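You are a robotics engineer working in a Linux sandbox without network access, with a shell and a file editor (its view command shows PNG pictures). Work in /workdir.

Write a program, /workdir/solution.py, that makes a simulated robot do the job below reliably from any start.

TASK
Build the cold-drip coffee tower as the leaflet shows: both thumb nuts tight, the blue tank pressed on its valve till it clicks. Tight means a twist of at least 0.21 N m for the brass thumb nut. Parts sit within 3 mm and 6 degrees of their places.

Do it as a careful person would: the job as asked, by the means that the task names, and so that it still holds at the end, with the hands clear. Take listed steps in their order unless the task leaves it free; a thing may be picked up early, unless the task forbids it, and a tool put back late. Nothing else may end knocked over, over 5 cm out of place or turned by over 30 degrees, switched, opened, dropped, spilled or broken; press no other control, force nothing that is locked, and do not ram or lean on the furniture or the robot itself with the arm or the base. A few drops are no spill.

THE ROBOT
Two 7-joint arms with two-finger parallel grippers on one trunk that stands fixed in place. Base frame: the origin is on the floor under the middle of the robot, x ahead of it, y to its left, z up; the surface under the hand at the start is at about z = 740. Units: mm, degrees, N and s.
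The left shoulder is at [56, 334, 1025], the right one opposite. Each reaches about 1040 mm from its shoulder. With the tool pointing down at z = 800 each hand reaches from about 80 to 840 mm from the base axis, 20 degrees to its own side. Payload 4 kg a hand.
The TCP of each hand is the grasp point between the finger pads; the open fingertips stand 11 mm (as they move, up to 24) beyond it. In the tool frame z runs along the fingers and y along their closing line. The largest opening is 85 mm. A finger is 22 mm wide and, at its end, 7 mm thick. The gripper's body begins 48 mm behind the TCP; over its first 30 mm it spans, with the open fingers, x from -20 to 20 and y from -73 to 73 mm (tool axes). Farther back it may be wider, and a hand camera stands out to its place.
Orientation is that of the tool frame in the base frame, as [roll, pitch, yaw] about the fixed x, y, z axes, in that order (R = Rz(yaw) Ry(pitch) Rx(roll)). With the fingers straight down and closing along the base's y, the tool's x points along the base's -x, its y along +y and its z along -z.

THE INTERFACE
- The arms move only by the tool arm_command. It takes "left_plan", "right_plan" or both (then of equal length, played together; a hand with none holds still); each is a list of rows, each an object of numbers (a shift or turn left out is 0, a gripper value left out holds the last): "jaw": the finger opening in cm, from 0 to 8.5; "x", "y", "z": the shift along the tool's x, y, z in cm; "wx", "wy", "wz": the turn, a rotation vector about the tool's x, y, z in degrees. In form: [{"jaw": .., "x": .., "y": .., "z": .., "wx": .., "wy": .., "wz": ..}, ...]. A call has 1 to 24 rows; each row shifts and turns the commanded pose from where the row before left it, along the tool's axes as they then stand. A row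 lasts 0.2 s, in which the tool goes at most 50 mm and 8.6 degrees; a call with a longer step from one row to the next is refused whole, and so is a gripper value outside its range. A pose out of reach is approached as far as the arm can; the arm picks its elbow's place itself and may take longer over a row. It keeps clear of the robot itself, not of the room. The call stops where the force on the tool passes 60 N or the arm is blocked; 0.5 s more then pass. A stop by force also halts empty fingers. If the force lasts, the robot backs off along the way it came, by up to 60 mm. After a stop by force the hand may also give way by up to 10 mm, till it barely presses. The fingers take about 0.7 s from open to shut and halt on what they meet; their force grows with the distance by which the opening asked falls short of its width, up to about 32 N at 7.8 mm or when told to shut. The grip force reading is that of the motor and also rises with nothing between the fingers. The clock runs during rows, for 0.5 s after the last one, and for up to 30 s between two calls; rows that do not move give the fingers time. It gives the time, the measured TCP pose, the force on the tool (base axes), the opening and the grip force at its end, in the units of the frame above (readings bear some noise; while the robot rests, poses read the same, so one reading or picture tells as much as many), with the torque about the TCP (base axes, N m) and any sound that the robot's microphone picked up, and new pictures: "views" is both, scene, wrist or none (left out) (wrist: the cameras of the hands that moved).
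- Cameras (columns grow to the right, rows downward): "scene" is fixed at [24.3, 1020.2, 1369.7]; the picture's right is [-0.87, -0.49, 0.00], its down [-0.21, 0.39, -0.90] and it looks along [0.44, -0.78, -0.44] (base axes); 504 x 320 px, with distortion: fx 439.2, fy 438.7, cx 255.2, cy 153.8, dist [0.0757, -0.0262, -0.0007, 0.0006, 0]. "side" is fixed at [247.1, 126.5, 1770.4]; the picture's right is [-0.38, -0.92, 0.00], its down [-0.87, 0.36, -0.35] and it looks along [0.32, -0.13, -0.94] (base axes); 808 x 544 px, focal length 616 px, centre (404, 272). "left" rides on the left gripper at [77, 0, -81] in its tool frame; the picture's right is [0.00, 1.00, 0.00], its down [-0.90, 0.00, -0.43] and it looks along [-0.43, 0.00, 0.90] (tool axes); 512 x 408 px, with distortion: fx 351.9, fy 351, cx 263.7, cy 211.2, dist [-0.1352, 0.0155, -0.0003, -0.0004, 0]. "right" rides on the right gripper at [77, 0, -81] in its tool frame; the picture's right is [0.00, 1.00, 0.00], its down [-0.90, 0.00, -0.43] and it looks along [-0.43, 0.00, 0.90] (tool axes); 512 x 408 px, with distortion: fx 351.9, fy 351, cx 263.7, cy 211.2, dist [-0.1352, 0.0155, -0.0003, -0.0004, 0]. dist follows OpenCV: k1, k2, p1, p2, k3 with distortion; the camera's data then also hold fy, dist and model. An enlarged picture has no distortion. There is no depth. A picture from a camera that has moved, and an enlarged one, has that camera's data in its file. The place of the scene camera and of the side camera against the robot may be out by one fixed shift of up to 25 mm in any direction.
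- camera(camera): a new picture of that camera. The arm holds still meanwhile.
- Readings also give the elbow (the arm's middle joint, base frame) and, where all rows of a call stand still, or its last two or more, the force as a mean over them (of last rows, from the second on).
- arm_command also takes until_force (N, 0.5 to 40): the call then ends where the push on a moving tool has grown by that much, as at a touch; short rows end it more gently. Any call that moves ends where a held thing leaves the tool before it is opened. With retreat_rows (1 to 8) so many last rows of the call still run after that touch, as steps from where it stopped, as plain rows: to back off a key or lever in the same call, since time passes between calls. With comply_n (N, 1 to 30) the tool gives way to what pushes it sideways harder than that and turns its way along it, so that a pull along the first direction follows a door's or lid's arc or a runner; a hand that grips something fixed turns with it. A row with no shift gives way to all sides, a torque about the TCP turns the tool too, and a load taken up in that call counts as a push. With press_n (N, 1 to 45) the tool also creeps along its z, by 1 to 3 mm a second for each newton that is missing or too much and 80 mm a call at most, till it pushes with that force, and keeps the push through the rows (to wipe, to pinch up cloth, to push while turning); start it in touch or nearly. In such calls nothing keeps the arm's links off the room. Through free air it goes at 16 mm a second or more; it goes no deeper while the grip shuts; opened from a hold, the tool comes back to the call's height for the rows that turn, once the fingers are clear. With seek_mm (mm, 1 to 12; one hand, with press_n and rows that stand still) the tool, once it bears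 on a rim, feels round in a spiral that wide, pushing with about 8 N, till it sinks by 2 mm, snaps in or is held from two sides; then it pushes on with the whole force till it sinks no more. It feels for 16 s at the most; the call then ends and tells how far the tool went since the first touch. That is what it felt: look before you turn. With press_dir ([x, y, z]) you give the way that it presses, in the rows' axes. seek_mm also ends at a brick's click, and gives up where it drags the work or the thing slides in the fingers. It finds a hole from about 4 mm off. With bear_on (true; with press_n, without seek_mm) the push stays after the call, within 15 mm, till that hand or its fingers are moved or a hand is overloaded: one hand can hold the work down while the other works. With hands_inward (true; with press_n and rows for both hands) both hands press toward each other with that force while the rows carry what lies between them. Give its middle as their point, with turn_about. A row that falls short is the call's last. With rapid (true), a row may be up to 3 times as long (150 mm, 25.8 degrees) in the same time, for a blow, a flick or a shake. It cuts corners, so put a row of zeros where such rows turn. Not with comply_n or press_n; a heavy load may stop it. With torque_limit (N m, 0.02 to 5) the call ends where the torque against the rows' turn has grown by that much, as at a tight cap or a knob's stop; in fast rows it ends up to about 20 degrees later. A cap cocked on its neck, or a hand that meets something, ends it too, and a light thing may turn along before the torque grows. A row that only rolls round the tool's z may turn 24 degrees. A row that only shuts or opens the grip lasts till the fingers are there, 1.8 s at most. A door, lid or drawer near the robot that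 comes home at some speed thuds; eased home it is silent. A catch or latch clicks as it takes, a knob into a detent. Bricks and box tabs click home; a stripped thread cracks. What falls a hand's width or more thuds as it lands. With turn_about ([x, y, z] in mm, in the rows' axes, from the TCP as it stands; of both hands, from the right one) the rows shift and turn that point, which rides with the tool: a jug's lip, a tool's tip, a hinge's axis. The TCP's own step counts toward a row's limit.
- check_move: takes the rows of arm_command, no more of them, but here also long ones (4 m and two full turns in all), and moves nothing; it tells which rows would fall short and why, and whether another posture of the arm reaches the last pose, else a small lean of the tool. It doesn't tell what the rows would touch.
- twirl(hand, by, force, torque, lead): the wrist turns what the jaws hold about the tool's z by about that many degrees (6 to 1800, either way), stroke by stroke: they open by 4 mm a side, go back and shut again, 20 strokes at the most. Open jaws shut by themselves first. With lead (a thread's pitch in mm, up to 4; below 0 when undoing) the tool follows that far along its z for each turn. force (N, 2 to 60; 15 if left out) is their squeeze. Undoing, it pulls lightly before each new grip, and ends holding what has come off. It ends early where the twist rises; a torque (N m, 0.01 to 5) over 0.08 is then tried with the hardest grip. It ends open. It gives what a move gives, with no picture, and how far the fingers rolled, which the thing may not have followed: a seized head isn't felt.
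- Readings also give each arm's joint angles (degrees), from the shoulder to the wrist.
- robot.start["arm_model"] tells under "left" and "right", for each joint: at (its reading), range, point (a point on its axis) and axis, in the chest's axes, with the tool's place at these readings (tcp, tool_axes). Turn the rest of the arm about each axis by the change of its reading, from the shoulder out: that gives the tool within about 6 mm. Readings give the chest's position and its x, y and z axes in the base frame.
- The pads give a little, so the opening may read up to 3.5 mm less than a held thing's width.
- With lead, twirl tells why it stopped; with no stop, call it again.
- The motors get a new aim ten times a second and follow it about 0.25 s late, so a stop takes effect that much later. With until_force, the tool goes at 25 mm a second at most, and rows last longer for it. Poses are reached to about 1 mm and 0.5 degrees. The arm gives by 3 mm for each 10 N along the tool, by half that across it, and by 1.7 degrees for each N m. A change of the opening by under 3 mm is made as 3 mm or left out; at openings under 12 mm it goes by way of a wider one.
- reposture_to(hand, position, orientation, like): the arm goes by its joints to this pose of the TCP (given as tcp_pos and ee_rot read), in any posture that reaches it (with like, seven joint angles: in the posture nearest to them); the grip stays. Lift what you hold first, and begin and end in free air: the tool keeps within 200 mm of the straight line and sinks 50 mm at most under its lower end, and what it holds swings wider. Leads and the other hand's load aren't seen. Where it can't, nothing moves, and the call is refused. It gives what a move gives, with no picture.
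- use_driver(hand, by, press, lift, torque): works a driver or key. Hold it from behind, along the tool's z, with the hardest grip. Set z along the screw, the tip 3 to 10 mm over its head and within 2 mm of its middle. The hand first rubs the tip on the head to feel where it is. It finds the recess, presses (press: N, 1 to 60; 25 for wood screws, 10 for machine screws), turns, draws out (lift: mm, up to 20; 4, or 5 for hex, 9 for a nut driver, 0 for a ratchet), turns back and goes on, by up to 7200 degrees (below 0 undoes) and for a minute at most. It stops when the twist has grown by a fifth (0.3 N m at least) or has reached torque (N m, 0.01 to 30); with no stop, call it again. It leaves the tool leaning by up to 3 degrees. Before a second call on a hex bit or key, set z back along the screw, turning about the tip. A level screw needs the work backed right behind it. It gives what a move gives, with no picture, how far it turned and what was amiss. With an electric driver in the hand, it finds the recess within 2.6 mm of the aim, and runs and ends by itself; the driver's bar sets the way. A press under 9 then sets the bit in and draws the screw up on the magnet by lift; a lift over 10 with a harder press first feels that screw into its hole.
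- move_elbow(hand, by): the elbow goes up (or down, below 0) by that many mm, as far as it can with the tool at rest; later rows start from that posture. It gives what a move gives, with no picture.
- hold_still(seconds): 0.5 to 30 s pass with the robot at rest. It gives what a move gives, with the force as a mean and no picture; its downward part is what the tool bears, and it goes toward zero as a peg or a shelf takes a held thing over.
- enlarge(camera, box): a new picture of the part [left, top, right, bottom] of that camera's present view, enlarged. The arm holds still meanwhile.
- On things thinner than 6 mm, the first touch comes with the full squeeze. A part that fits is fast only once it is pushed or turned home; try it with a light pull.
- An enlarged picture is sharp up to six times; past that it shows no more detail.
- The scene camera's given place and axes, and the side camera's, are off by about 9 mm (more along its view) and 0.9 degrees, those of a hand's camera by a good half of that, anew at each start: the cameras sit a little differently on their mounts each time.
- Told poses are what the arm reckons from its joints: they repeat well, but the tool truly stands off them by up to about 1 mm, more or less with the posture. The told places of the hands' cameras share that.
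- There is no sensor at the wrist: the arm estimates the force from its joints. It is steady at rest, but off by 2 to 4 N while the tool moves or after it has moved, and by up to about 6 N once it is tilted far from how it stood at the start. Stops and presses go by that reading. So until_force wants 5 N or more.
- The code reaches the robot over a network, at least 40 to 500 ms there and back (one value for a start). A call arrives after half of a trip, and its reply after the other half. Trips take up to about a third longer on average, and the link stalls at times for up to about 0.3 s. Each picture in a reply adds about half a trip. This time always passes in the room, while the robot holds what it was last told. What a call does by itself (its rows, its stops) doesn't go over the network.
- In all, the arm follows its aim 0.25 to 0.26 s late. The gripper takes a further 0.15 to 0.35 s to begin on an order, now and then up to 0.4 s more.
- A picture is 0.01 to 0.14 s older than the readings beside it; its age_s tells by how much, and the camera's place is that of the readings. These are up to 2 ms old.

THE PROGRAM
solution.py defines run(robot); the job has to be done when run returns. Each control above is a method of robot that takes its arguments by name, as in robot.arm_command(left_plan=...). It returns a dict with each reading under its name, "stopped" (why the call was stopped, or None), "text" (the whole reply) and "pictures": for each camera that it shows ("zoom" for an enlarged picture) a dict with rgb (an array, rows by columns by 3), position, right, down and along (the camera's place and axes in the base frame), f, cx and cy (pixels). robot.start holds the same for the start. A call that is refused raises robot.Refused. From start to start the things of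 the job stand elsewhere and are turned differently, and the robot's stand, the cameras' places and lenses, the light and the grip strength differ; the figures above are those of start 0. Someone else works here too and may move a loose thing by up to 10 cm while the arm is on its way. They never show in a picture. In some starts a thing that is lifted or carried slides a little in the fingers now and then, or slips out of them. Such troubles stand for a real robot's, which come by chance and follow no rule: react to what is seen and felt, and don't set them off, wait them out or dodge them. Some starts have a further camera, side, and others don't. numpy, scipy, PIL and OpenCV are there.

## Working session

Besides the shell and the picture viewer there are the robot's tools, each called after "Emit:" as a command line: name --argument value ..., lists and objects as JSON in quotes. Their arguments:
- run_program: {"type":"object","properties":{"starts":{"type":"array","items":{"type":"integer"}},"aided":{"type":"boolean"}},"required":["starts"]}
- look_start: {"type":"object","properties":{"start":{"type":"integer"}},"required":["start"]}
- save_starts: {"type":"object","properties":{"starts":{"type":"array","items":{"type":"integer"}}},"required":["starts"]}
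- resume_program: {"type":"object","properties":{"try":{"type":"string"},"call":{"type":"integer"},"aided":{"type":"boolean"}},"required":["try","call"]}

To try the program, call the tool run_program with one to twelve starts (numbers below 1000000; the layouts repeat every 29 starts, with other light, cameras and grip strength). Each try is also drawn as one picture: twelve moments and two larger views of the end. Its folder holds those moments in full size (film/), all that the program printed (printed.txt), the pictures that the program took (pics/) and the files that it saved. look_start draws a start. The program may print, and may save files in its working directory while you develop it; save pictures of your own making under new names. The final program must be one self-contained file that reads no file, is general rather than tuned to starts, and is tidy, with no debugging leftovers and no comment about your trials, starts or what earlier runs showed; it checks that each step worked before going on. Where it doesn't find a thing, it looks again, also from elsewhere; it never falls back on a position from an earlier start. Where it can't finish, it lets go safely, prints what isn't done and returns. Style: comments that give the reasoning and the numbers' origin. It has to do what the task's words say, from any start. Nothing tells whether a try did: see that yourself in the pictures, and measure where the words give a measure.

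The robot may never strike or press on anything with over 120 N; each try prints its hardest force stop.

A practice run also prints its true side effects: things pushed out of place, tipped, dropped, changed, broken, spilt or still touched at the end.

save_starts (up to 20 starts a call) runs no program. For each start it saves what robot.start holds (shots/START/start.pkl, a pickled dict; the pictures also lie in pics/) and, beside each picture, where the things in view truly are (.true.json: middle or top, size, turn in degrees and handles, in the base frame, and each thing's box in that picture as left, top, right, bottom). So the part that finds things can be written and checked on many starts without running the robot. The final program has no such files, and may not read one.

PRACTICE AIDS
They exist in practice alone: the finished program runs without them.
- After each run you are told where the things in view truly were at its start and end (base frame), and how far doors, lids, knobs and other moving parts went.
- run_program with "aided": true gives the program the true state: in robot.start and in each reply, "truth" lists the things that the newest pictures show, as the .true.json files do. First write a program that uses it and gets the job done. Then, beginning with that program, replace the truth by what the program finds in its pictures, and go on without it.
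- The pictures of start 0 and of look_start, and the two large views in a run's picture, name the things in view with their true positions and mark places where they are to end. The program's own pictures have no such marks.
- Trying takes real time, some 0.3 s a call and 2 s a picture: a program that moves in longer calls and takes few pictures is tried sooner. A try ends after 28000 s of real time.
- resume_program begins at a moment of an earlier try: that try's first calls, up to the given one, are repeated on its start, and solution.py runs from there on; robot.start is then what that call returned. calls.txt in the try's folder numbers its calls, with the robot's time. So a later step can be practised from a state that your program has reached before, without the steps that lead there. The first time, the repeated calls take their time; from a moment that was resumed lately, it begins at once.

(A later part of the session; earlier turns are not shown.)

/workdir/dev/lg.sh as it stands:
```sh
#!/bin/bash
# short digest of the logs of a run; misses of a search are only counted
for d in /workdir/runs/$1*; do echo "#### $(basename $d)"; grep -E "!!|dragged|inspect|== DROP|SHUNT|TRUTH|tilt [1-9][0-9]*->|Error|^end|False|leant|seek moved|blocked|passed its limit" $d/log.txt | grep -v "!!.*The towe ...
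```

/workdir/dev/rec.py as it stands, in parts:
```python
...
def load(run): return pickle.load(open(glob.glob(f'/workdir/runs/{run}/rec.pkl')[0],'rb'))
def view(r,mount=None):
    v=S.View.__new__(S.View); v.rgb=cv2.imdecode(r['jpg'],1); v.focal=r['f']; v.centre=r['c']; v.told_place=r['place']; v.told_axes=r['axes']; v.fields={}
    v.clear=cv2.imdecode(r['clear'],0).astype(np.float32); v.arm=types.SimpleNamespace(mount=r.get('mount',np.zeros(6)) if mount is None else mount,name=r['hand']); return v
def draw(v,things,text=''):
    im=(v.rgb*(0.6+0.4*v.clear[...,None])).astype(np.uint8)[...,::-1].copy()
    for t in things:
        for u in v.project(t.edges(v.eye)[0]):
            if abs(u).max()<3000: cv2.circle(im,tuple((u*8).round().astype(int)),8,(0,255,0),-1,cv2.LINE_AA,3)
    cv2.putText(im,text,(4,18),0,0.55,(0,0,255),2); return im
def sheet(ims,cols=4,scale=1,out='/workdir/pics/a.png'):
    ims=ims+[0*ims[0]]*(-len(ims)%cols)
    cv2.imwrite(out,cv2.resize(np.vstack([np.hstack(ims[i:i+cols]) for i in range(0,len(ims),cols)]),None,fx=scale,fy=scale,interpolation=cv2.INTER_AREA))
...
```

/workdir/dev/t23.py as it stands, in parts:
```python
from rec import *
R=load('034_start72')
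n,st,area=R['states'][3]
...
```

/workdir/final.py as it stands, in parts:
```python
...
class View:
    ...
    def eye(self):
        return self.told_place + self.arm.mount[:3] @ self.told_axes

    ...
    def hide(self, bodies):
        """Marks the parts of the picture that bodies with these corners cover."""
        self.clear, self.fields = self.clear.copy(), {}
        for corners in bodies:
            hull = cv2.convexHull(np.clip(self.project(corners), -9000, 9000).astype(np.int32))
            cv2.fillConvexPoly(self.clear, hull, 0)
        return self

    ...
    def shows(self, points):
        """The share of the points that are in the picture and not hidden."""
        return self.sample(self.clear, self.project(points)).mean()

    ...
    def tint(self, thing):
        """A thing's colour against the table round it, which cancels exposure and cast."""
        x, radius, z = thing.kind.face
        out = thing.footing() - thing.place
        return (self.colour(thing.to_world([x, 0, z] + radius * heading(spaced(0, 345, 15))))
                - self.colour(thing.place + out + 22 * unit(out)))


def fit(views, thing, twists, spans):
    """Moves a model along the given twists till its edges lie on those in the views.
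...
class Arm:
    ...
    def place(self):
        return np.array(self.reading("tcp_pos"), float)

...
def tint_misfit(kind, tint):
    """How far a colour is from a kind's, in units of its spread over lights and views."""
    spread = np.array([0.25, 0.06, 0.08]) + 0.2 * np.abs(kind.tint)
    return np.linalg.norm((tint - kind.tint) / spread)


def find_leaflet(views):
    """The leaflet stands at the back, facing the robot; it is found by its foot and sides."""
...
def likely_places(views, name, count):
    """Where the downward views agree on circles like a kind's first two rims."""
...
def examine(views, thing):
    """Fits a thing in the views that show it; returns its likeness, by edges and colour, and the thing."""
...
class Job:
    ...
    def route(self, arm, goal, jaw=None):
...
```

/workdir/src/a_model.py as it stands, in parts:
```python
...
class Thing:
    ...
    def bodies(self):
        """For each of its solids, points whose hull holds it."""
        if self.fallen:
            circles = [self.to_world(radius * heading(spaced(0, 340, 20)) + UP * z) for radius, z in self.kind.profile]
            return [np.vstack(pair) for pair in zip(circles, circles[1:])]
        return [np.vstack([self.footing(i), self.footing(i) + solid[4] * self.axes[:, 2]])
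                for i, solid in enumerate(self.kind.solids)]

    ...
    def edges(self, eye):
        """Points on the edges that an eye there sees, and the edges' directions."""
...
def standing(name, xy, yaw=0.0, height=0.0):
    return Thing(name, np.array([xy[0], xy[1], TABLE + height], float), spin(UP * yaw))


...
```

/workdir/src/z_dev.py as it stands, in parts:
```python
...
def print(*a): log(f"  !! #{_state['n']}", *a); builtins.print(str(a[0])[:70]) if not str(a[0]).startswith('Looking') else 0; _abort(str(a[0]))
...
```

```bash
cd /workdir/dev; cat > t24.py <<'EOF'
from rec import *
R=load('034_start72')
for lo,hi in((0,49),(85,115)):
    vs=[view(v) for v in R['survey'] if lo<v['n']<=hi]
    leaf=S.find_leaflet(vs); vs=[v.hide(leaf.bodies()) for v in vs]
    t=S.standing('filter',(930,144))
    print(len(vs),[round(float(v.shows(t.edges(v.eye)[0])),2) for v in vs])
    print(S.likely_places(vs,'filter',8)[:,:2].tolist())
    l,f=S.examine(vs,t); print(l,f.place)
    ims=[]
    for v in vs:
        if v.shows(t.edges(v.eye)[0])>0.3:
            g,m=S.fit([v],t,S.SLIDE,[10,10]); print('  ',v.eye.round(),round(m,2),g.place.round(1),v.tint(g), S.tint_misfit(g.kind,v.tint(g))); ims.append(draw(v,[g,leaf]))
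    if lo==0: sheet(ims[:3],3,0.8)
EOF
python3 t24.py
```

```text
18 [0.0, 1.0, 1.0, 0.0, 0.0, 0.0, 0.22, 0.0, 0.32, 0.0, 0.0, 0.01, 1.0, 0.58, 0.0, 0.0, 0.0, 0.0]
[[500.0, -384.0], [552.0, -208.0], [640.0, -288.0], [544.0, 192.0], [496.0, 248.0], [704.0, 248.0], [584.0, 124.0], [440.0, -292.0]]
0.9945726636144061 [919.39 147.21 740.  ]
   [ 768.  399. 1187.] 1.14 [919.4 153.  740. ] [-0.19 -0.    0.05] 0.5770832357865978
   [ 768.  130. 1186.] 1.3 [921.9 143.7 740. ] [-0.23 -0.01  0.06] 0.4609352415575193
   [ 635.    1. 1185.] 0.7 [918.1 138.4 740. ] [-0.2   0.03  0.03] 1.0314015509484176
   [ 653.  265. 1186.] 1.12 [917.5 147.2 740. ] [-0.19  0.01  0.06] 0.7032053097010753
   [ 636.   -1. 1187.] 0.94 [941.6 146.  740. ] [-0.21  0.01  0.08] 0.6511164827443384
8 [0.0, 1.0, 1.0, 0.0, 0.0, 0.0, 0.49, 0.0]
[[928.0, 144.0], [500.0, -380.0], [704.0, 236.0], [508.0, 256.0], [496.0, 20.0], [548.0, 192.0], [592.0, 132.0], [448.0, -288.0]]
1.0067543580496507 [928.15 144.33 740.  ]
   [ 768.  397. 1202.] 1.2 [928.  144.7 740. ] [-0.21  0.    0.06] 0.562160997566112
   [ 768.  127. 1200.] 1.27 [928.3 144.  740. ] [-0.21 -0.01  0.08] 0.3665252638636841
   [ 772. -127. 1170.] 1.11 [929.7 143.4 740. ] [nan nan nan] nan
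```

View /workdir/pics/a.png

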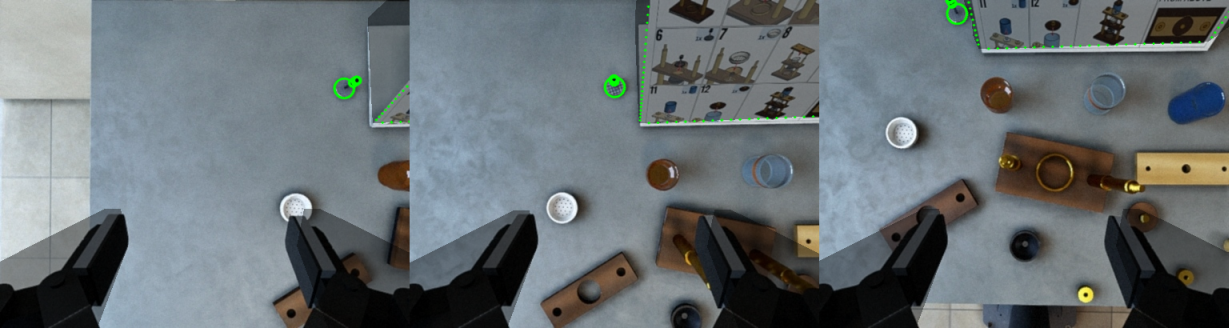

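Emit:
run_program --starts '[72,101,87,88,89,90]' --aided true

```text
start 72: the program ran to its end; ended at 2682 s after 1001 calls; force stops 0; side effects: none; picture: runs/035_start72/film.png
truly, at the start (base frame, mm): tower base middle [633.0, -42.0, 849.0], turned -101.0 degrees; clear carafe middle [771.0, -125.0, 770.0], turned 162.0 degrees; black funnel middle [497.0, 10.0, 748.0], turned -87.0 degrees; dark shelf board middle [546.0, 189.0, 746.0], turned 122.0 degrees; amber grounds cup middle [764.0, 60.0, 767.0], turned -157.0 degrees; mesh filter middle [930.0, 144.0, 761.0], turned -95.0 degrees; white drip spreader middle [702.0, 240.0, 747.0], turned -154.0 degrees; pale shelf board middle [644.0, -285.0, 746.0], turned -89.0 degrees; steel drip valve middle [731.0, -423.0, 761.0], turned 162.0 degrees; wooden tank lid middle [553.0, -207.0, 752.0], turned -138.0 degrees; brass thumb nut middle [409.0, -104.0, 747.0], turned 167.0 degrees; brass thumb nut middle [444.0, -287.0, 747.0], turned -128.0 degrees; blue water tank middle [755.0, -284.0, 773.0], turned 109.0 degrees
truly, at the end (base frame, mm): tower base middle [624.0, -37.0, 849.0], turned -95.0 degrees; clear carafe middle [624.0, -36.0, 792.0], turned -143.0 degrees; black funnel middle [624.0, -36.0, 822.0], turned -92.0 degrees; dark shelf board middle [624.0, -38.0, 858.0], turned 85.0 degrees; amber grounds cup middle [625.0, -39.0, 869.0], turned 164.0 degrees; mesh filter middle [626.0, -39.0, 866.0], turned -106.0 degrees; white drip spreader middle [625.0, -40.0, 896.0], turned 164.0 degrees; pale shelf board middle [624.0, -37.0, 942.0], turned -95.0 degrees; steel drip valve middle [625.0, -38.0, 947.0], turned -159.0 degrees; wooden tank lid middle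 [625.0, -38.0, 1023.0], turned -135.0 degrees; brass thumb nut middle [618.0, -107.0, 955.0], turned 104.0 degrees; brass thumb nut middle [629.0, 33.0, 955.0], turned 145.0 degrees; blue water tank middle [625.0, -38.0, 985.0], turned 111.0 degrees
The tower stands, with both nuts tight and the tank clicked home.

start 101: the program ran to its end; ended at 1428 s after 561 calls; force stops 0; side effects: none; picture: runs/035_start101/film.png
truly, at the start (base frame, mm): tower base middle [633.0, -42.0, 849.0], turned -101.0 degrees; clear carafe middle [771.0, -125.0, 770.0], turned 162.0 degrees; black funnel middle [497.0, 10.0, 748.0], turned -87.0 degrees; dark shelf board middle [546.0, 189.0, 746.0], turned 122.0 degrees; amber grounds cup middle [764.0, 60.0, 767.0], turned -157.0 degrees; mesh filter middle [930.0, 144.0, 761.0], turned -95.0 degrees; white drip spreader middle [702.0, 240.0, 747.0], turned -154.0 degrees; pale shelf board middle [644.0, -285.0, 746.0], turned -89.0 degrees; steel drip valve middle [731.0, -423.0, 761.0], turned 162.0 degrees; wooden tank lid middle [553.0, -207.0, 752.0], turned -138.0 degrees; brass thumb nut middle [409.0, -104.0, 747.0], turned 167.0 degrees; brass thumb nut middle [444.0, -287.0, 747.0], turned -128.0 degrees; blue water tank middle [755.0, -284.0, 773.0], turned 109.0 degrees
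truly, at the end (base frame, mm): tower base middle [633.0, -42.0, 849.0], turned -101.0 degrees; clear carafe middle [633.0, -41.0, 792.0], turned -172.0 degrees; black funnel middle [633.0, -41.0, 822.0], turned -106.0 degrees; dark shelf board middle [634.0, -42.0, 858.0], turned 79.0 degrees; amber grounds cup middle [635.0, -42.0, 869.0], turned 161.0 degrees; mesh filter middle [635.0, -42.0, 866.0], turned -113.0 degrees; white drip spreader middle [635.0, -42.0, 896.0], turned 165.0 degrees; pale shelf board middle [634.0, -43.0, 942.0], turned -101.0 degrees; steel drip valve middle [634.0, -43.0, 947.0], turned -163.0 degrees; wooden tank lid middle [634.0, -42.0, 1023.0], turned -134.0 degrees; brass thumb nut middle [620.0, -111.0, 955.0], turned 106.0 degrees; brass thumb nut middle [646.0, 26.0, 955.0], turned -114.0 degrees; blue water tank middle [634.0, -43.0, 985.0], turned 128.0 degrees
The tower stands, with both nuts tight and the tank clicked home.

start 87: the program ran to its end; ended at 1691 s after 751 calls; force stops 0; side effects: none; picture: runs/035_start87/film.png
truly, at the start (base frame, mm): tower base middle [585.0, -19.0, 849.0], turned -89.0 degrees; clear carafe middle [386.0, 224.0, 770.0], turned 93.0 degrees; black funnel middle [513.0, 252.0, 748.0], turned -127.0 degrees; dark shelf board middle [451.0, 26.0, 746.0], turned -74.0 degrees; amber grounds cup middle [502.0, 366.0, 767.0], turned -151.0 degrees; mesh filter middle [719.0, -11.0, 761.0], turned 171.0 degrees; white drip spreader middle [645.0, 321.0, 747.0], turned 113.0 degrees; pale shelf board middle [487.0, -417.0, 746.0], turned -23.0 degrees; steel drip valve middle [562.0, -255.0, 761.0], turned 50.0 degrees; wooden tank lid middle [760.0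, -217.0, 752.0], turned 39.0 degrees; brass thumb nut middle [351.0, -22.0, 747.0], turned -124.0 degrees; brass thumb nut middle [417.0, -168.0, 747.0], turned 177.0 degrees; blue water tank middle [670.0, 173.0, 773.0], turned -41.0 degrees
truly, at the end (base frame, mm): tower base middle [586.0, -19.0, 849.0], turned -89.0 degrees; clear carafe middle [585.0, -19.0, 792.0], turned 72.0 degrees; black funnel middle [586.0, -20.0, 822.0], turned -128.0 degrees; dark shelf board middle [586.0, -19.0, 858.0], turned -89.0 degrees; amber grounds cup middle [587.0, -20.0, 869.0], turned 48.0 degrees; mesh filter middle [587.0, -20.0, 866.0], turned -172.0 degrees; white drip spreader middle [587.0, -20.0, 896.0], turned 10.0 degrees; pale shelf board middle [587.0, -20.0, 942.0], turned 91.0 degrees; wooden tank lid middle [587.0, -20.0, 1023.0], turned 63.0 degrees; brass thumb nut middle [584.0, 51.0, 955.0], turned -97.0 degrees; brass thumb nut middle [587.0, -89.0, 955.0], turned 130.0 degrees; blue water tank middle [587.0, -20.0, 985.0], turned -46.0 degrees
The tower stands, with both nuts tight and the tank clicked home.

start 88: the program ran to its end; ended at 1508 s after 632 calls; force stops 0; side effects: none; picture: runs/035_start88/film.png
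truly, at the start (base frame, mm): tower base middle [685.0, -262.0, 849.0], turned 96.0 degrees; clear carafe middle [801.0, 9.0, 770.0], turned 87.0 degrees; black funnel middle [465.0, 48.0, 748.0], turned 38.0 degrees; dark shelf board middle [734.0, 131.0, 746.0], turned -161.0 degrees; amber grounds cup middle [556.0, 310.0, 767.0], turned 171.0 degrees; mesh filter middle [705.0, 296.0, 761.0], turned -161.0 degrees; white drip spreader middle [571.0, 142.0, 747.0], turned 41.0 degrees; pale shelf board middle [613.0, -501.0, 746.0], turned -3.0 degrees; steel drip valve middle [567.0, -394.0, 761.0], turned -153.0 degrees; wooden tank lid middle [716.0, -66.0, 752.0], turned -101.0 degrees; brass thumb nut middle [598.0, -62.0, 747.0], turned -24.0 degrees; brass thumb nut middle [520.0, -97.0, 747.0], turned -78.0 degrees; blue water tank middle [519.0, -300.0, 773.0], turned -140.0 degrees
truly, at the end (base frame, mm): tower base middle [685.0, -262.0, 849.0], turned 96.0 degrees; clear carafe middle [685.0, -262.0, 792.0], turned 122.0 degrees; black funnel middle [685.0, -261.0, 822.0], turned 29.0 degrees; dark shelf board middle [685.0, -262.0, 858.0], turned -84.0 degrees; amber grounds cup middle [686.0, -262.0, 869.0], turned 169.0 degrees; mesh filter middle [686.0, -262.0, 866.0], turned 167.0 degrees; white drip spreader middle [686.0, -262.0, 896.0], turned 47.0 degrees; pale shelf board middle [686.0, -261.0, 942.0], turned 96.0 degrees; steel drip valve middle [686.0, -261.0, 947.0], turned 161.0 degrees; wooden tank lid middle [686.0, -261.0, 1023.0], turned -117.0 degrees; brass thumb nut middle [678.0, -192.0, 955.0], turned -61.0 degrees; brass thumb nut middle [693.0, -331.0, 955.0], turned -123.0 degrees; blue water tank middle [686.0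, -261.0, 985.0], turned -148.0 degrees
The tower stands, with both nuts tight and the tank clicked home.

start 89: the program ran to its end; ended at 1488 s after 671 calls; force stops 0; side effects: none; picture: runs/035_start89/film.png
truly, at the start (base frame, mm): tower base middle [562.0, -55.0, 849.0], turned -178.0 degrees; clear carafe middle [612.0, 89.0, 770.0], turned -109.0 degrees; black funnel middle [438.0, 160.0, 748.0], turned -136.0 degrees; dark shelf board middle [441.0, 350.0, 746.0], turned -55.0 degrees; amber grounds cup middle [736.0, 33.0, 767.0], turned 9.0 degrees; mesh filter middle [672.0, 412.0, 761.0], turned -87.0 degrees; white drip spreader middle [740.0, 234.0, 747.0], turned 143.0 degrees; pale shelf board middle [561.0, -243.0, 746.0], turned -94.0 degrees; steel drip valve middle [651.0, -344.0, 761.0], turned 80.0 degrees; wooden tank lid middle [733.0, -68.0, 752.0], turned -115.0 degrees; brass thumb nut middle [747.0, -283.0, 747.0], turned -55.0 degrees; brass thumb nut middle [394.0, -105.0, 747.0], turned 145.0 degrees; blue water tank middle [674.0, -226.0, 773.0], turned 0.0 degrees
truly, at the end (base frame, mm): tower base middle [562.0, -55.0, 849.0], turned -178.0 degrees; clear carafe middle [562.0, -55.0, 792.0], turned -94.0 degrees; black funnel middle [562.0, -55.0, 822.0], turned -145.0 degrees; dark shelf board middle [562.0, -55.0, 858.0], turned 2.0 degrees; amber grounds cup middle [562.0, -56.0, 869.0], turned -11.0 degrees; mesh filter middle [561.0, -56.0, 866.0], turned -130.0 degrees; white drip spreader middle [562.0, -55.0, 896.0], turned 115.0 degrees; pale shelf board middle [562.0, -55.0, 942.0], turned 2.0 degrees; steel drip valve middle [562.0, -56.0, 947.0], turned 112.0 degrees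; wooden tank lid middle [563.0, -56.0, 1023.0], turned -159.0 degrees; brass thumb nut middle [632.0, -53.0, 955.0], turned -20.0 degrees; brass thumb nut middle [492.0, -57.0, 955.0], turned 180.0 degrees; blue water tank middle [562.0, -56.0, 985.0], turned 23.0 degrees
The tower stands, with both nuts tight and the tank clicked home.

start 90: the program ran to its end; ended at 4060 s after 1534 calls; force stops 2, the hardest at 60 N; side effects: none; picture: runs/035_start90/film.png
truly, at the start (base frame, mm): tower base middle [695.0, 56.0, 849.0], turned -100.0 degrees; clear carafe middle [519.0, 274.0, 770.0], turned 103.0 degrees; black funnel middle [530.0, 402.0, 748.0], turned -78.0 degrees; dark shelf board middle [674.0, 449.0, 746.0], turned -104.0 degrees; amber grounds cup middle [511.0, 88.0, 767.0], turned -23.0 degrees; mesh filter middle [821.0, 296.0, 761.0], turned -82.0 degrees; white drip spreader middle [673.0, 246.0, 747.0], turned -157.0 degrees; pale shelf board middle [562.0, -76.0, 746.0], turned -98.0 degrees; steel drip valve middle [773.0, -309.0, 761.0], turned 127.0 degrees; wooden tank lid middle [687.0, -231.0, 752.0], turned 29.0 degrees; brass thumb nut middle [603.0, -246.0, 747.0], turned 35.0 degrees; brass thumb nut middle [485.0, -34.0, 747.0], turned 82.0 degrees; blue water tank middle [719.0, -121.0, 773.0], turned -32.0 degrees
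truly, at the end (base frame, mm): tower base middle [627.0, 89.0, 849.0], turned -132.0 degrees; clear carafe middle [628.0, 89.0, 792.0], turned 135.0 degrees; black funnel middle [627.0, 90.0, 822.0], turned -68.0 degrees; dark shelf board middle [627.0, 89.0, 858.0], turned -132.0 degrees; amber grounds cup middle [627.0, 90.0, 869.0], turned 69.0 degrees; mesh filter middle [628.0, 90.0, 866.0], turned -87.0 degrees; white drip spreader middle [628.0, 89.0, 896.0], turned 170.0 degrees; pale shelf board middle [760.0, -160.0, 746.0], turned 90.0 degrees; steel drip valve middle [773.0, -309.0, 761.0], turned 127.0 degrees; wooden tank lid middle [687.0, -231.0, 752.0], turned 29.0 degrees; brass thumb nut middle [603.0, -246.0, 747.0], turned 35.0 degrees; brass thumb nut middle [485.0, -34.0, 747.0], turned 82.0 degrees; blue water tank middle [631.0, -148.0, 773.0], turned -39.0 degrees
Starting afresh: the pale board could not be put in place.
Starting afresh: the pale board cannot be found.
Starting afresh: the right arm stopped on its way: stopped in row 13 (
Starting afresh: the right arm stopped on its way: stopped in row 14 (
Not done: pale board, nut, nut, valve, tank, lid.
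```

```bash
cd /workdir; dev/lg.sh 035 150 10 | grep -v "^end"; grep -c "route.*miss \[ *-\?[0-9][0-9]" runs/035*/log.txt
```

```text
#### 035_start101
#### 035_start72
 dragged to [624 -37] 85
 !! #164 SLIP
 #219 ins carafe at [ 800 -212] m=1.35 tilt 90 err [0.6 0.7 0.6] tilt 90
 TRUTH odd {'carafe': [([792, -223, 769], 90)]}
 SHUNT carafe right [ 792 -224 771 425 12] -> [ 738 -101 770 19 12] jaw 70 cost 23.3
 #235 ins carafe at [ 740 -100] m=0.68 tilt 89 err [-2.9 10.1 0.3] tilt 90
 plan carafe at [743 -98] left pitch 36 az 285->-120 cost 22.1 RELAY [495 126] tilt 89->90
 #272 ins carafe at [480 100] m=1.16 tilt 90 err [-1 0.3 0.5] tilt 90
 plan carafe at [489 117] left pitch -44 az 239->-120 cost 14.4 RELAY [480 100] tilt 90->0
 !! #388 SLIP
#### 035_start87
 !! #86 the carafe is not where it should be.
 !! #220 the cup is not seen clearly in the fingers.
 !! #372 SLIP
#### 035_start88
#### 035_start89
 !! #86 the carafe is not where it should be.
 !! #126 SLIP
#### 035_start90
 dragged to [646 73] 49
 dragged to [639 80] 55
 !! #368 the post is not where it should be.
 !! #841 Starting afresh: the pale board could not be put in place.
 !! #870 the post is not where it should be.
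 (4 misses)
 #1371 ins tank at [642 79 936] m=0.60 tilt 132 low 219.4 err [ 15.9 216.8 229.7] tilt 0
 (11 misses)
 !! #1468 Starting afresh: the pale board cannot be found.
 #1499 ['stopped in row 13 (right hand): the force on the tool passed its limit at 60 N (the readings are from after the stop)'] [696.4, -82.6, 876.6]
runs/035_start101/log.txt:1
runs/035_start72/log.txt:1
runs/035_start87/log.txt:4
runs/035_start88/log.txt:0
runs/035_start89/log.txt:3
runs/035_start90/log.txt:26
```

```bash
cd /workdir; grep -vE "route|Traceback|File|Trouble:|^$|reposture|move_elbow" runs/035_start90/log.txt | sed 's/  */ /g; s/np.float64//g' | cut -c1-170 | awk "/install \('spreader/{p=1} p" | sed -n '1,46p'; echo ...; grep -c "post is not" runs/035_start90/log.txt; grep -E "!!" runs/035_start90/log.txt | cut -c1-90 | uniq -f2 -c
```

```text
== #338 t=709.2 install ('spreader', 'cup', 0)
 plan spreader at [674. 246.] left pitch 0 az 38->10 cost 3.7 
 #340 fit spreader approach m=2.10 d=[-1.1 -0.8 0. ] err [-0.4 -1.3 0.5] tilt 0
 #343 fit spreader grip m=1.82 d=[0. 0.1 0. ] err [-0.4 -1.2 0.5] tilt 0
 #347 fit spreader grip m=1.84 d=[ 0.8 -0.9 0. ] err [ 0.4 -1.1 -0.5] tilt 0
 #351 fit cup insert m=1.58 d=[-0.1 -0.6 0. ] err [ 0.1 -1.8 0. ] tilt 0
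 #353 hold spreader m=2.00/1.84 d=[0. 0. 0.] a=[0. 0. 0.] err [-0.9 -1.3 -0.3] tilt 1
 #360 arm_command ['stopped in row 7 (left hand): touch'] F [-0.2, -0.9, -0.1] [0.36, -0.09, 0.0] [638.4, 79.8, 914.7] 55.1 
 #360 lower short 0.2 lateral [ 0.1 -0.3] F [-0.2, -0.9, -0.1]
 #363 fit spreader insert m=1.83 d=[ 0.5 -0.4 0. ] err [-0.7 -1.4 0.5] tilt 0
== #363 t=753.2 install ('pale board', 'base', 0)
 plan pale board at [ 760. -159.] right pitch 20 az 90->55 cost 9.2 
 #366 fit post measure_posts m=1.62 d=[-0.3 3. 0. ] err [0.6 0.6 0. ] tilt 0
 #368 fit post measure_posts m=0.01 d=[-1. -0.3 0. ] err [-0.8 -2.3 0. ] tilt 0
 !! #368 Looking again: the post is not where it should be.
 #399 inspect pale board at [ 760. -160. 740.] 13s m=2.69 tilt 0 low -0.6 err [ 0.1 0.6 -0.6] tilt 0 dyaw 0.3
 survey #399 worst [('valve', (1.4)), ('lid', (1.1))] tube [array([ 551., -279.])]
 base err [ 0.3 -0.5 0. ] tilt 0 dyaw 0.2
 plan pale board at [ 760. -159.] right pitch 20 az 90->55 cost 9.3 
 #403 fit post measure_posts m=1.62 d=[0.1 1.6 0. ] err [0.5 1. 0. ] tilt 0
 #405 fit post measure_posts m=-0.00 d=[-1. -0.7 0. ] err [-0.9 -1.1 0. ] tilt 0
 !! #405 Looking again: the post is not where it should be.
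 #432 inspect pale board at [ 760. -160. 740.] 13s m=2.72 tilt 0 low -0.4 err [-0.1 0.7 -0.1] tilt 0 dyaw 0.3
 survey #432 worst [('valve', (2.0)), ('lid', (1.5))] tube [array([ 551., -279.])]
 base err [ 0.7 -0.3 0. ] tilt 0 dyaw -0.1
 plan pale board at [ 760. -159.] right pitch 20 az 90->55 cost 9.3 
 #436 fit post measure_posts m=1.65 d=[0. 1. 0.] err [0.7 0.8 0. ] tilt 0
 #438 fit post measure_posts m=0.00 d=[-0.7 -0.8 0. ] err [ 0.1 -1. 0. ] tilt 0
 !! #438 Looking again: the post is not where it should be.
 #467 inspect pale board at [ 760. -159. 740.] 12s m=2.71 tilt 0 low -0.5 err [ 0. 0.5 -0.4] tilt 0 dyaw 0.3
 survey #467 worst [('valve', (1.5)), ('lid', (1.2))] tube [array([ 551., -279.])]
 base err [ 0.5 -0.3 0. ] tilt 0 dyaw -0.1
 plan pale board at [ 760. -159.] right pitch 20 az 90->55 cost 9.3 
 #471 fit post measure_posts m=1.73 d=[0.3 1. 0. ] err [0.8 0.8 0. ] tilt 0
 #473 fit post measure_posts m=0.30 d=[-6.7 1.5 0. ] err [-6.1 1.2 0. ] tilt 0
 !! #473 Looking again: the post is not where it should be.
 #500 inspect pale board at [ 760. -160. 740.] 14s m=2.73 tilt 0 low -0.7 err [-0. 0.6 -0.4] tilt 0 dyaw 0.3
 survey #500 worst [('lid', (1.5)), ('valve', (1.4))] tube [array([ 551., -279.])]
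 base err [ 0.5 -0.3 0. ] tilt 0 dyaw 0.1
 plan pale board at [ 760. -159.] right pitch 20 az 90->55 cost 9.3 
 #504 fit post measure_posts m=1.64 d=[-0. 1.2 0. ] err [0.5 0.9 0. ] tilt 0
 #506 fit post measure_posts m=0.30 d=[-6.6 1.4 0. ] err [-6.2 1.2 0. ] tilt 0
 !! #506 Looking again: the post is not where it should be.
 #535 inspect pale board at [ 760. -160. 740.] 12s m=2.73 tilt 0 low -0.3 err [-0. 0.6 -0.1] tilt 0 dyaw 0.3
 survey #535 worst [('lid', (1.5)), ('valve', (1.3))] tube [array([ 551., -279.])]
 base err [ 0.5 -0.3 0. ] tilt 0 dyaw 0.1
...
27
     14   !! #368 Looking again: the post is not where it should be.
      1   !! #841 Starting afresh: the pale board could not be put in place.
     13   !! #870 Looking again: the post is not where it should be.
      1   !! #1468 Starting afresh: the pale board cannot be found.
      1   !! #1499 Starting afresh: the right arm stopped on its way: stopped in row 13 (right han
      1   !! #1532 Starting afresh: the right arm stopped on its way: stopped in row 14 (right han
      1   !! #1534 Not done: pale board, nut, nut, valve, tank, lid.
```

View /workdir/runs/035_start90/film.png

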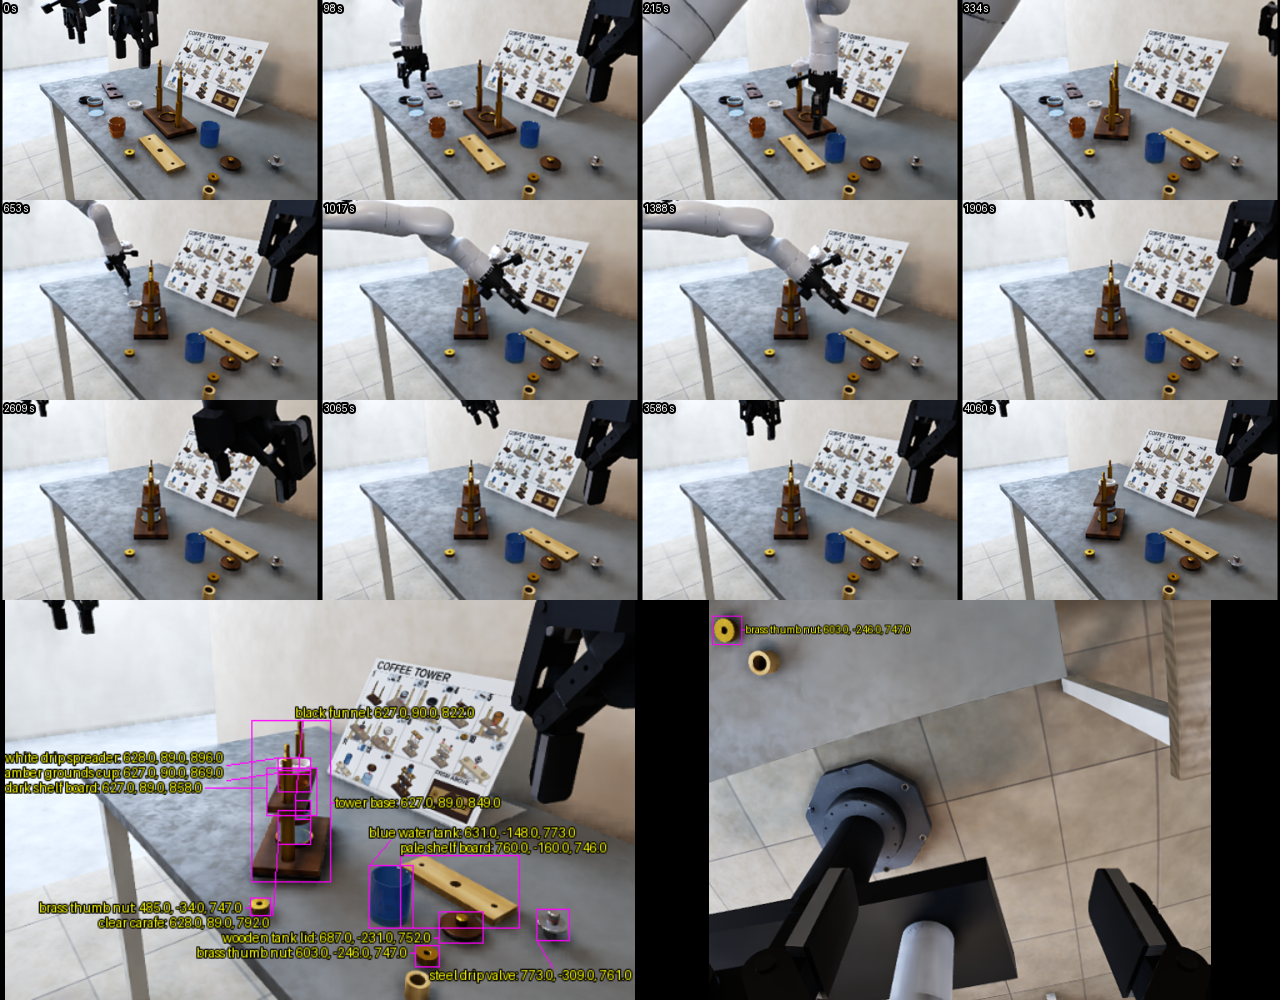

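```bash
cd /workdir; grep -E "route" runs/035_start90/log.txt | sed 's/  */ /g' | cut -c1-150 | head -3; sed 's/  */ /g; s/np.float64//g' runs/035_start90/log.txt | grep -vE "Traceback|File|Trouble:|^$|reposture" | awk '/#12[5-9][0-9] /{p=1} p' | cut -c1-215 | head -48
```

```text
 #88 route right miss [ 0. 0. 12. -0. -0.] joints [ -4. 61. -61. 69. 52. 77. 74.] off [-16. 13. -41. -1. 35. 13. -20.]
 #92 route right miss [-1. 0. 73. -0. -0.] joints [ 50. 55. 38. 69. -22. 71. -113.] off [ 26. 2. 57. 2. -46. -1. 31.]
 #107 route right miss [-0. -0. 72. -0. 0.] joints [ -0. 75. -56. 24. 42. 86. 70.] off [ -6. 5. -40. 1. 39. 2. -8.]
 #1267 route right miss [-1. 2. -3. 0. 0.] joints [-38. 93. -94. 48. 36. 74. 80.] off [-14. 23. -78. -2. 82. -3. -36.]
 #1268 move_elbow ['by 159'] F [-0.6, -0.1, 1.1] [0.05, 0.01, -0.08] [738.1, -280.1, 861.8] 84.7 
 #1270 route right miss [ 1. 0. -0. -0. -0.] joints [ 25. 60. 40. 40. -37. 76. 14.] off [ 16. 1. 57. 3. -53. 3. 20.]
 #1272 route right miss [-1. -1. -0. 0. 0.] joints [ 64. 76. 80. 54. -28. 70. -71.] off [ 29. 15. 97. 3. -92. -13. 42.]
 #1273 move_elbow ['by 106'] F [-2.6, -0.4, 2.3] [0.19, -0.2, 0.2] [700.3, -84.0, 902.7] 84.7 
 #1274 inspect pale board at [ 760. -159. 740.] 12s m=2.71 tilt 0 low -0.5 err [-0.1 0.5 -0.1] tilt 0 dyaw 0.4
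 survey #1274 worst [('base', (17.3)), ('valve', (1.7))] tube [array([ 551., -279.])]
 base err [ 3.7 -2.5 16.7] tilt 0 dyaw -4.6
 plan pale board at [ 760. -160.] right pitch 12 az 90->50 cost 10.4 
 #1276 fit post measure_posts m=0.07 d=[-0.4 -0.5 0. ] err [-10.5 -16.6 0. ] tilt 0
 !! #1276 Looking again: the post is not where it should be.
 #1327 route left miss [-0. 0. 0. -0. 0.] joints [-23. 59. -88. 49. 34. 88. 55.] off [-15. 19. -68. -1. 57. 2. -28.]
 #1328 move_elbow ['by 99'] F [-0.3, -0.6, -0.7] [0.27, -0.2, -0.09] [641.6, 142.0, 1100.1] 85.3 
 #1331 inspect pale board at [642. 79. 936.] 13s m=0.28 tilt 3 low 212.8 err [-141.1 225.1 217.4] tilt 0 dyaw -89.8
 #1339 route left miss [-1. 0. -0. 0. 0.] joints [-37. 74. -89. 68. 21. 65. 68.] off [-19. 27. -69. -1. 68. -11. -42.]
 #1340 move_elbow ['by 163'] F [-0.4, 0.8, 0.4] [0.24, -0.36, -0.03] [640.9, 147.5, 1026.9] 85.3 
 #1341 inspect nut at [642. 79. 936.] 15s m=0.32 tilt 1 low 216.7 err [133.6 91.1 216.9] tilt 0
 #1343 route left miss [-0. -1. 0. -0. 0.] joints [ 78. 52. 49. 72. 25. 66. -96.] off [ 33. 5. 69. 3. -46. -26. 23.]
 #1349 route left miss [1. 0. 1. 0. 0.] joints [-37. 74. -88. 68. 20. 66. 69.] off [-19. 26. -68. -1. 67. -10. -41.]
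 #1350 move_elbow ['by 159'] F [-0.9, 0.1, -0.2] [0.16, -0.36, 0.06] [642.7, 147.2, 1028.7] 85.3 
 #1351 inspect nut at [642. 79. 936.] 16s m=0.46 tilt 87 low 194.7 err [135.3 135.1 201.5] tilt 0
 #1353 route left miss [ 0. -0. 0. -0. -0.] joints [ 77. 51. 46. 72. 28. 67. -98.] off [ 31. 4. 66. 2. -43. -25. 21.]
 #1359 route left miss [-0. 0. -1. -0. 0.] joints [-37. 74. -88. 68. 20. 66. 69.] off [-19. 26. -69. -1. 67. -10. -41.]
 #1360 move_elbow ['by 160'] F [-0.8, 0.6, 0.3] [0.13, -0.18, 0.19] [641.0, 146.1, 1027.4] 85.3 
 #1361 inspect valve at [642. 79. 936.] 26s m=0.34 tilt 176 low 196.1 err [-150.6 374.2 196.4] tilt 0
 #1363 route left miss [-0. 1. 1. 0. -0.] joints [ 76. 50. 45. 72. 29. 67. -99.] off [ 31. 3. 65. 3. -42. -25. 20.]
 #1369 route left miss [-0. 0. -0. 0. -0.] joints [-37. 74. -89. 68. 21. 66. 68.] off [-19. 26. -69. -1. 68. -10. -42.]
 #1370 move_elbow ['by 162'] F [-1.5, 0.1, 0.4] [0.33, -0.38, 0.11] [641.3, 147.3, 1027.4] 85.3 
 #1371 inspect tank at [642. 79. 936.] 20s m=0.60 tilt 132 low 219.4 err [ 15.9 216.8 229.7] tilt 0
 #1371 inspect lid at [642. 79. 936.] 33s m=0.36 tilt 151 low 194.5 err [-54.4 307.7 195.9] tilt 0
 #1371 inspect nut at [642. 79. 936.] 15s m=0.34 tilt 16 low 226.7 err [151.5 112.8 228.9] tilt 0
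 #1371 inspect pale board at [642. 79. 936.] 20s m=0.27 tilt 3 low 200.3 err [-126.1 244.9 202.3] tilt 0 dyaw -29.9
 #1371 inspect valve at [642. 79. 936.] 29s m=0.33 tilt 157 low 228.4 err [-136.7 388.2 229. ] tilt 0
 #1373 route left miss [-0. 0. -0. -0. 0.] joints [ 79. 52. 49. 72. 26. 65. -97.] off [ 33. 5. 69. 3. -46. -27. 23.]
 #1379 route left miss [-0. -1. -0. -0. 1.] joints [-37. 74. -89. 68. 21. 65. 68.] off [-19. 27. -69. -1. 69. -11. -42.]
 #1380 move_elbow ['by 163'] F [-0.5, -0.6, -0.8] [0.36, -0.47, 0.0] [641.4, 146.6, 1027.4] 85.3 
 #1381 inspect lid at [642. 79. 936.] 32s m=0.29 tilt 149 low 195.0 err [-51.3 323.5 196.9] tilt 0
 survey #1381 worst [('base', (283.3))] tube []
 base err [ 11. -1.8 283.1] tilt 0 dyaw -12.4
 #1432 route left miss [-0. -0. -1. -0. -0.] joints [-39. 66. -78. 61. 5. 73. 79.] off [-17. 19. -58. -1. 51. -11. -28.]
 #1433 move_elbow ['by 108'] F [-0.2, -0.5, 0.5] [0.39, -0.29, 0.07] [647.3, 203.5, 1059.1] 85.3 
 #1434 inspect pale board at [649. 79. 936.] 14s m=0.27 tilt 1 low 222.3 err [-138.7 220.2 223.2] tilt 0 dyaw -88.7
 #1439 route left miss [ 0. -0. 1. -0. 0.] joints [ 27. 49. 29. 34. -22. 100. -98.] off [ 12. -1. 46. 3. -35. -0. 13.]
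 #1440 inspect nut at [649. 79. 936.] 4s m=0.32 tilt 91 low 194.1 err [180.9 117. 200.9] tilt 0
 #1446 route left miss [-1. 0. 1. 0. 0.] joints [ 27. 49. 29. 33. -22. 101. -98.] off [ 12. -1. 47. 3. -36. 0. 13.]
 #1447 inspect nut at [649. 79. 936.] 4s m=0.29 tilt 92 low 196.4 err [183.9 114.4 203.2] tilt 0
 #1453 route left miss [-1. 0. 0. 0. 0.] joints [ 27. 49. 29. 33. -22. 100. -98.] off [ 12. -0. 46. 2. -35. 1. 13.]
 #1454 inspect valve at [649. 79. 936.] 8s m=0.29 tilt 178 low 195.3 err [-116.5 376. 195.5] tilt 0
```

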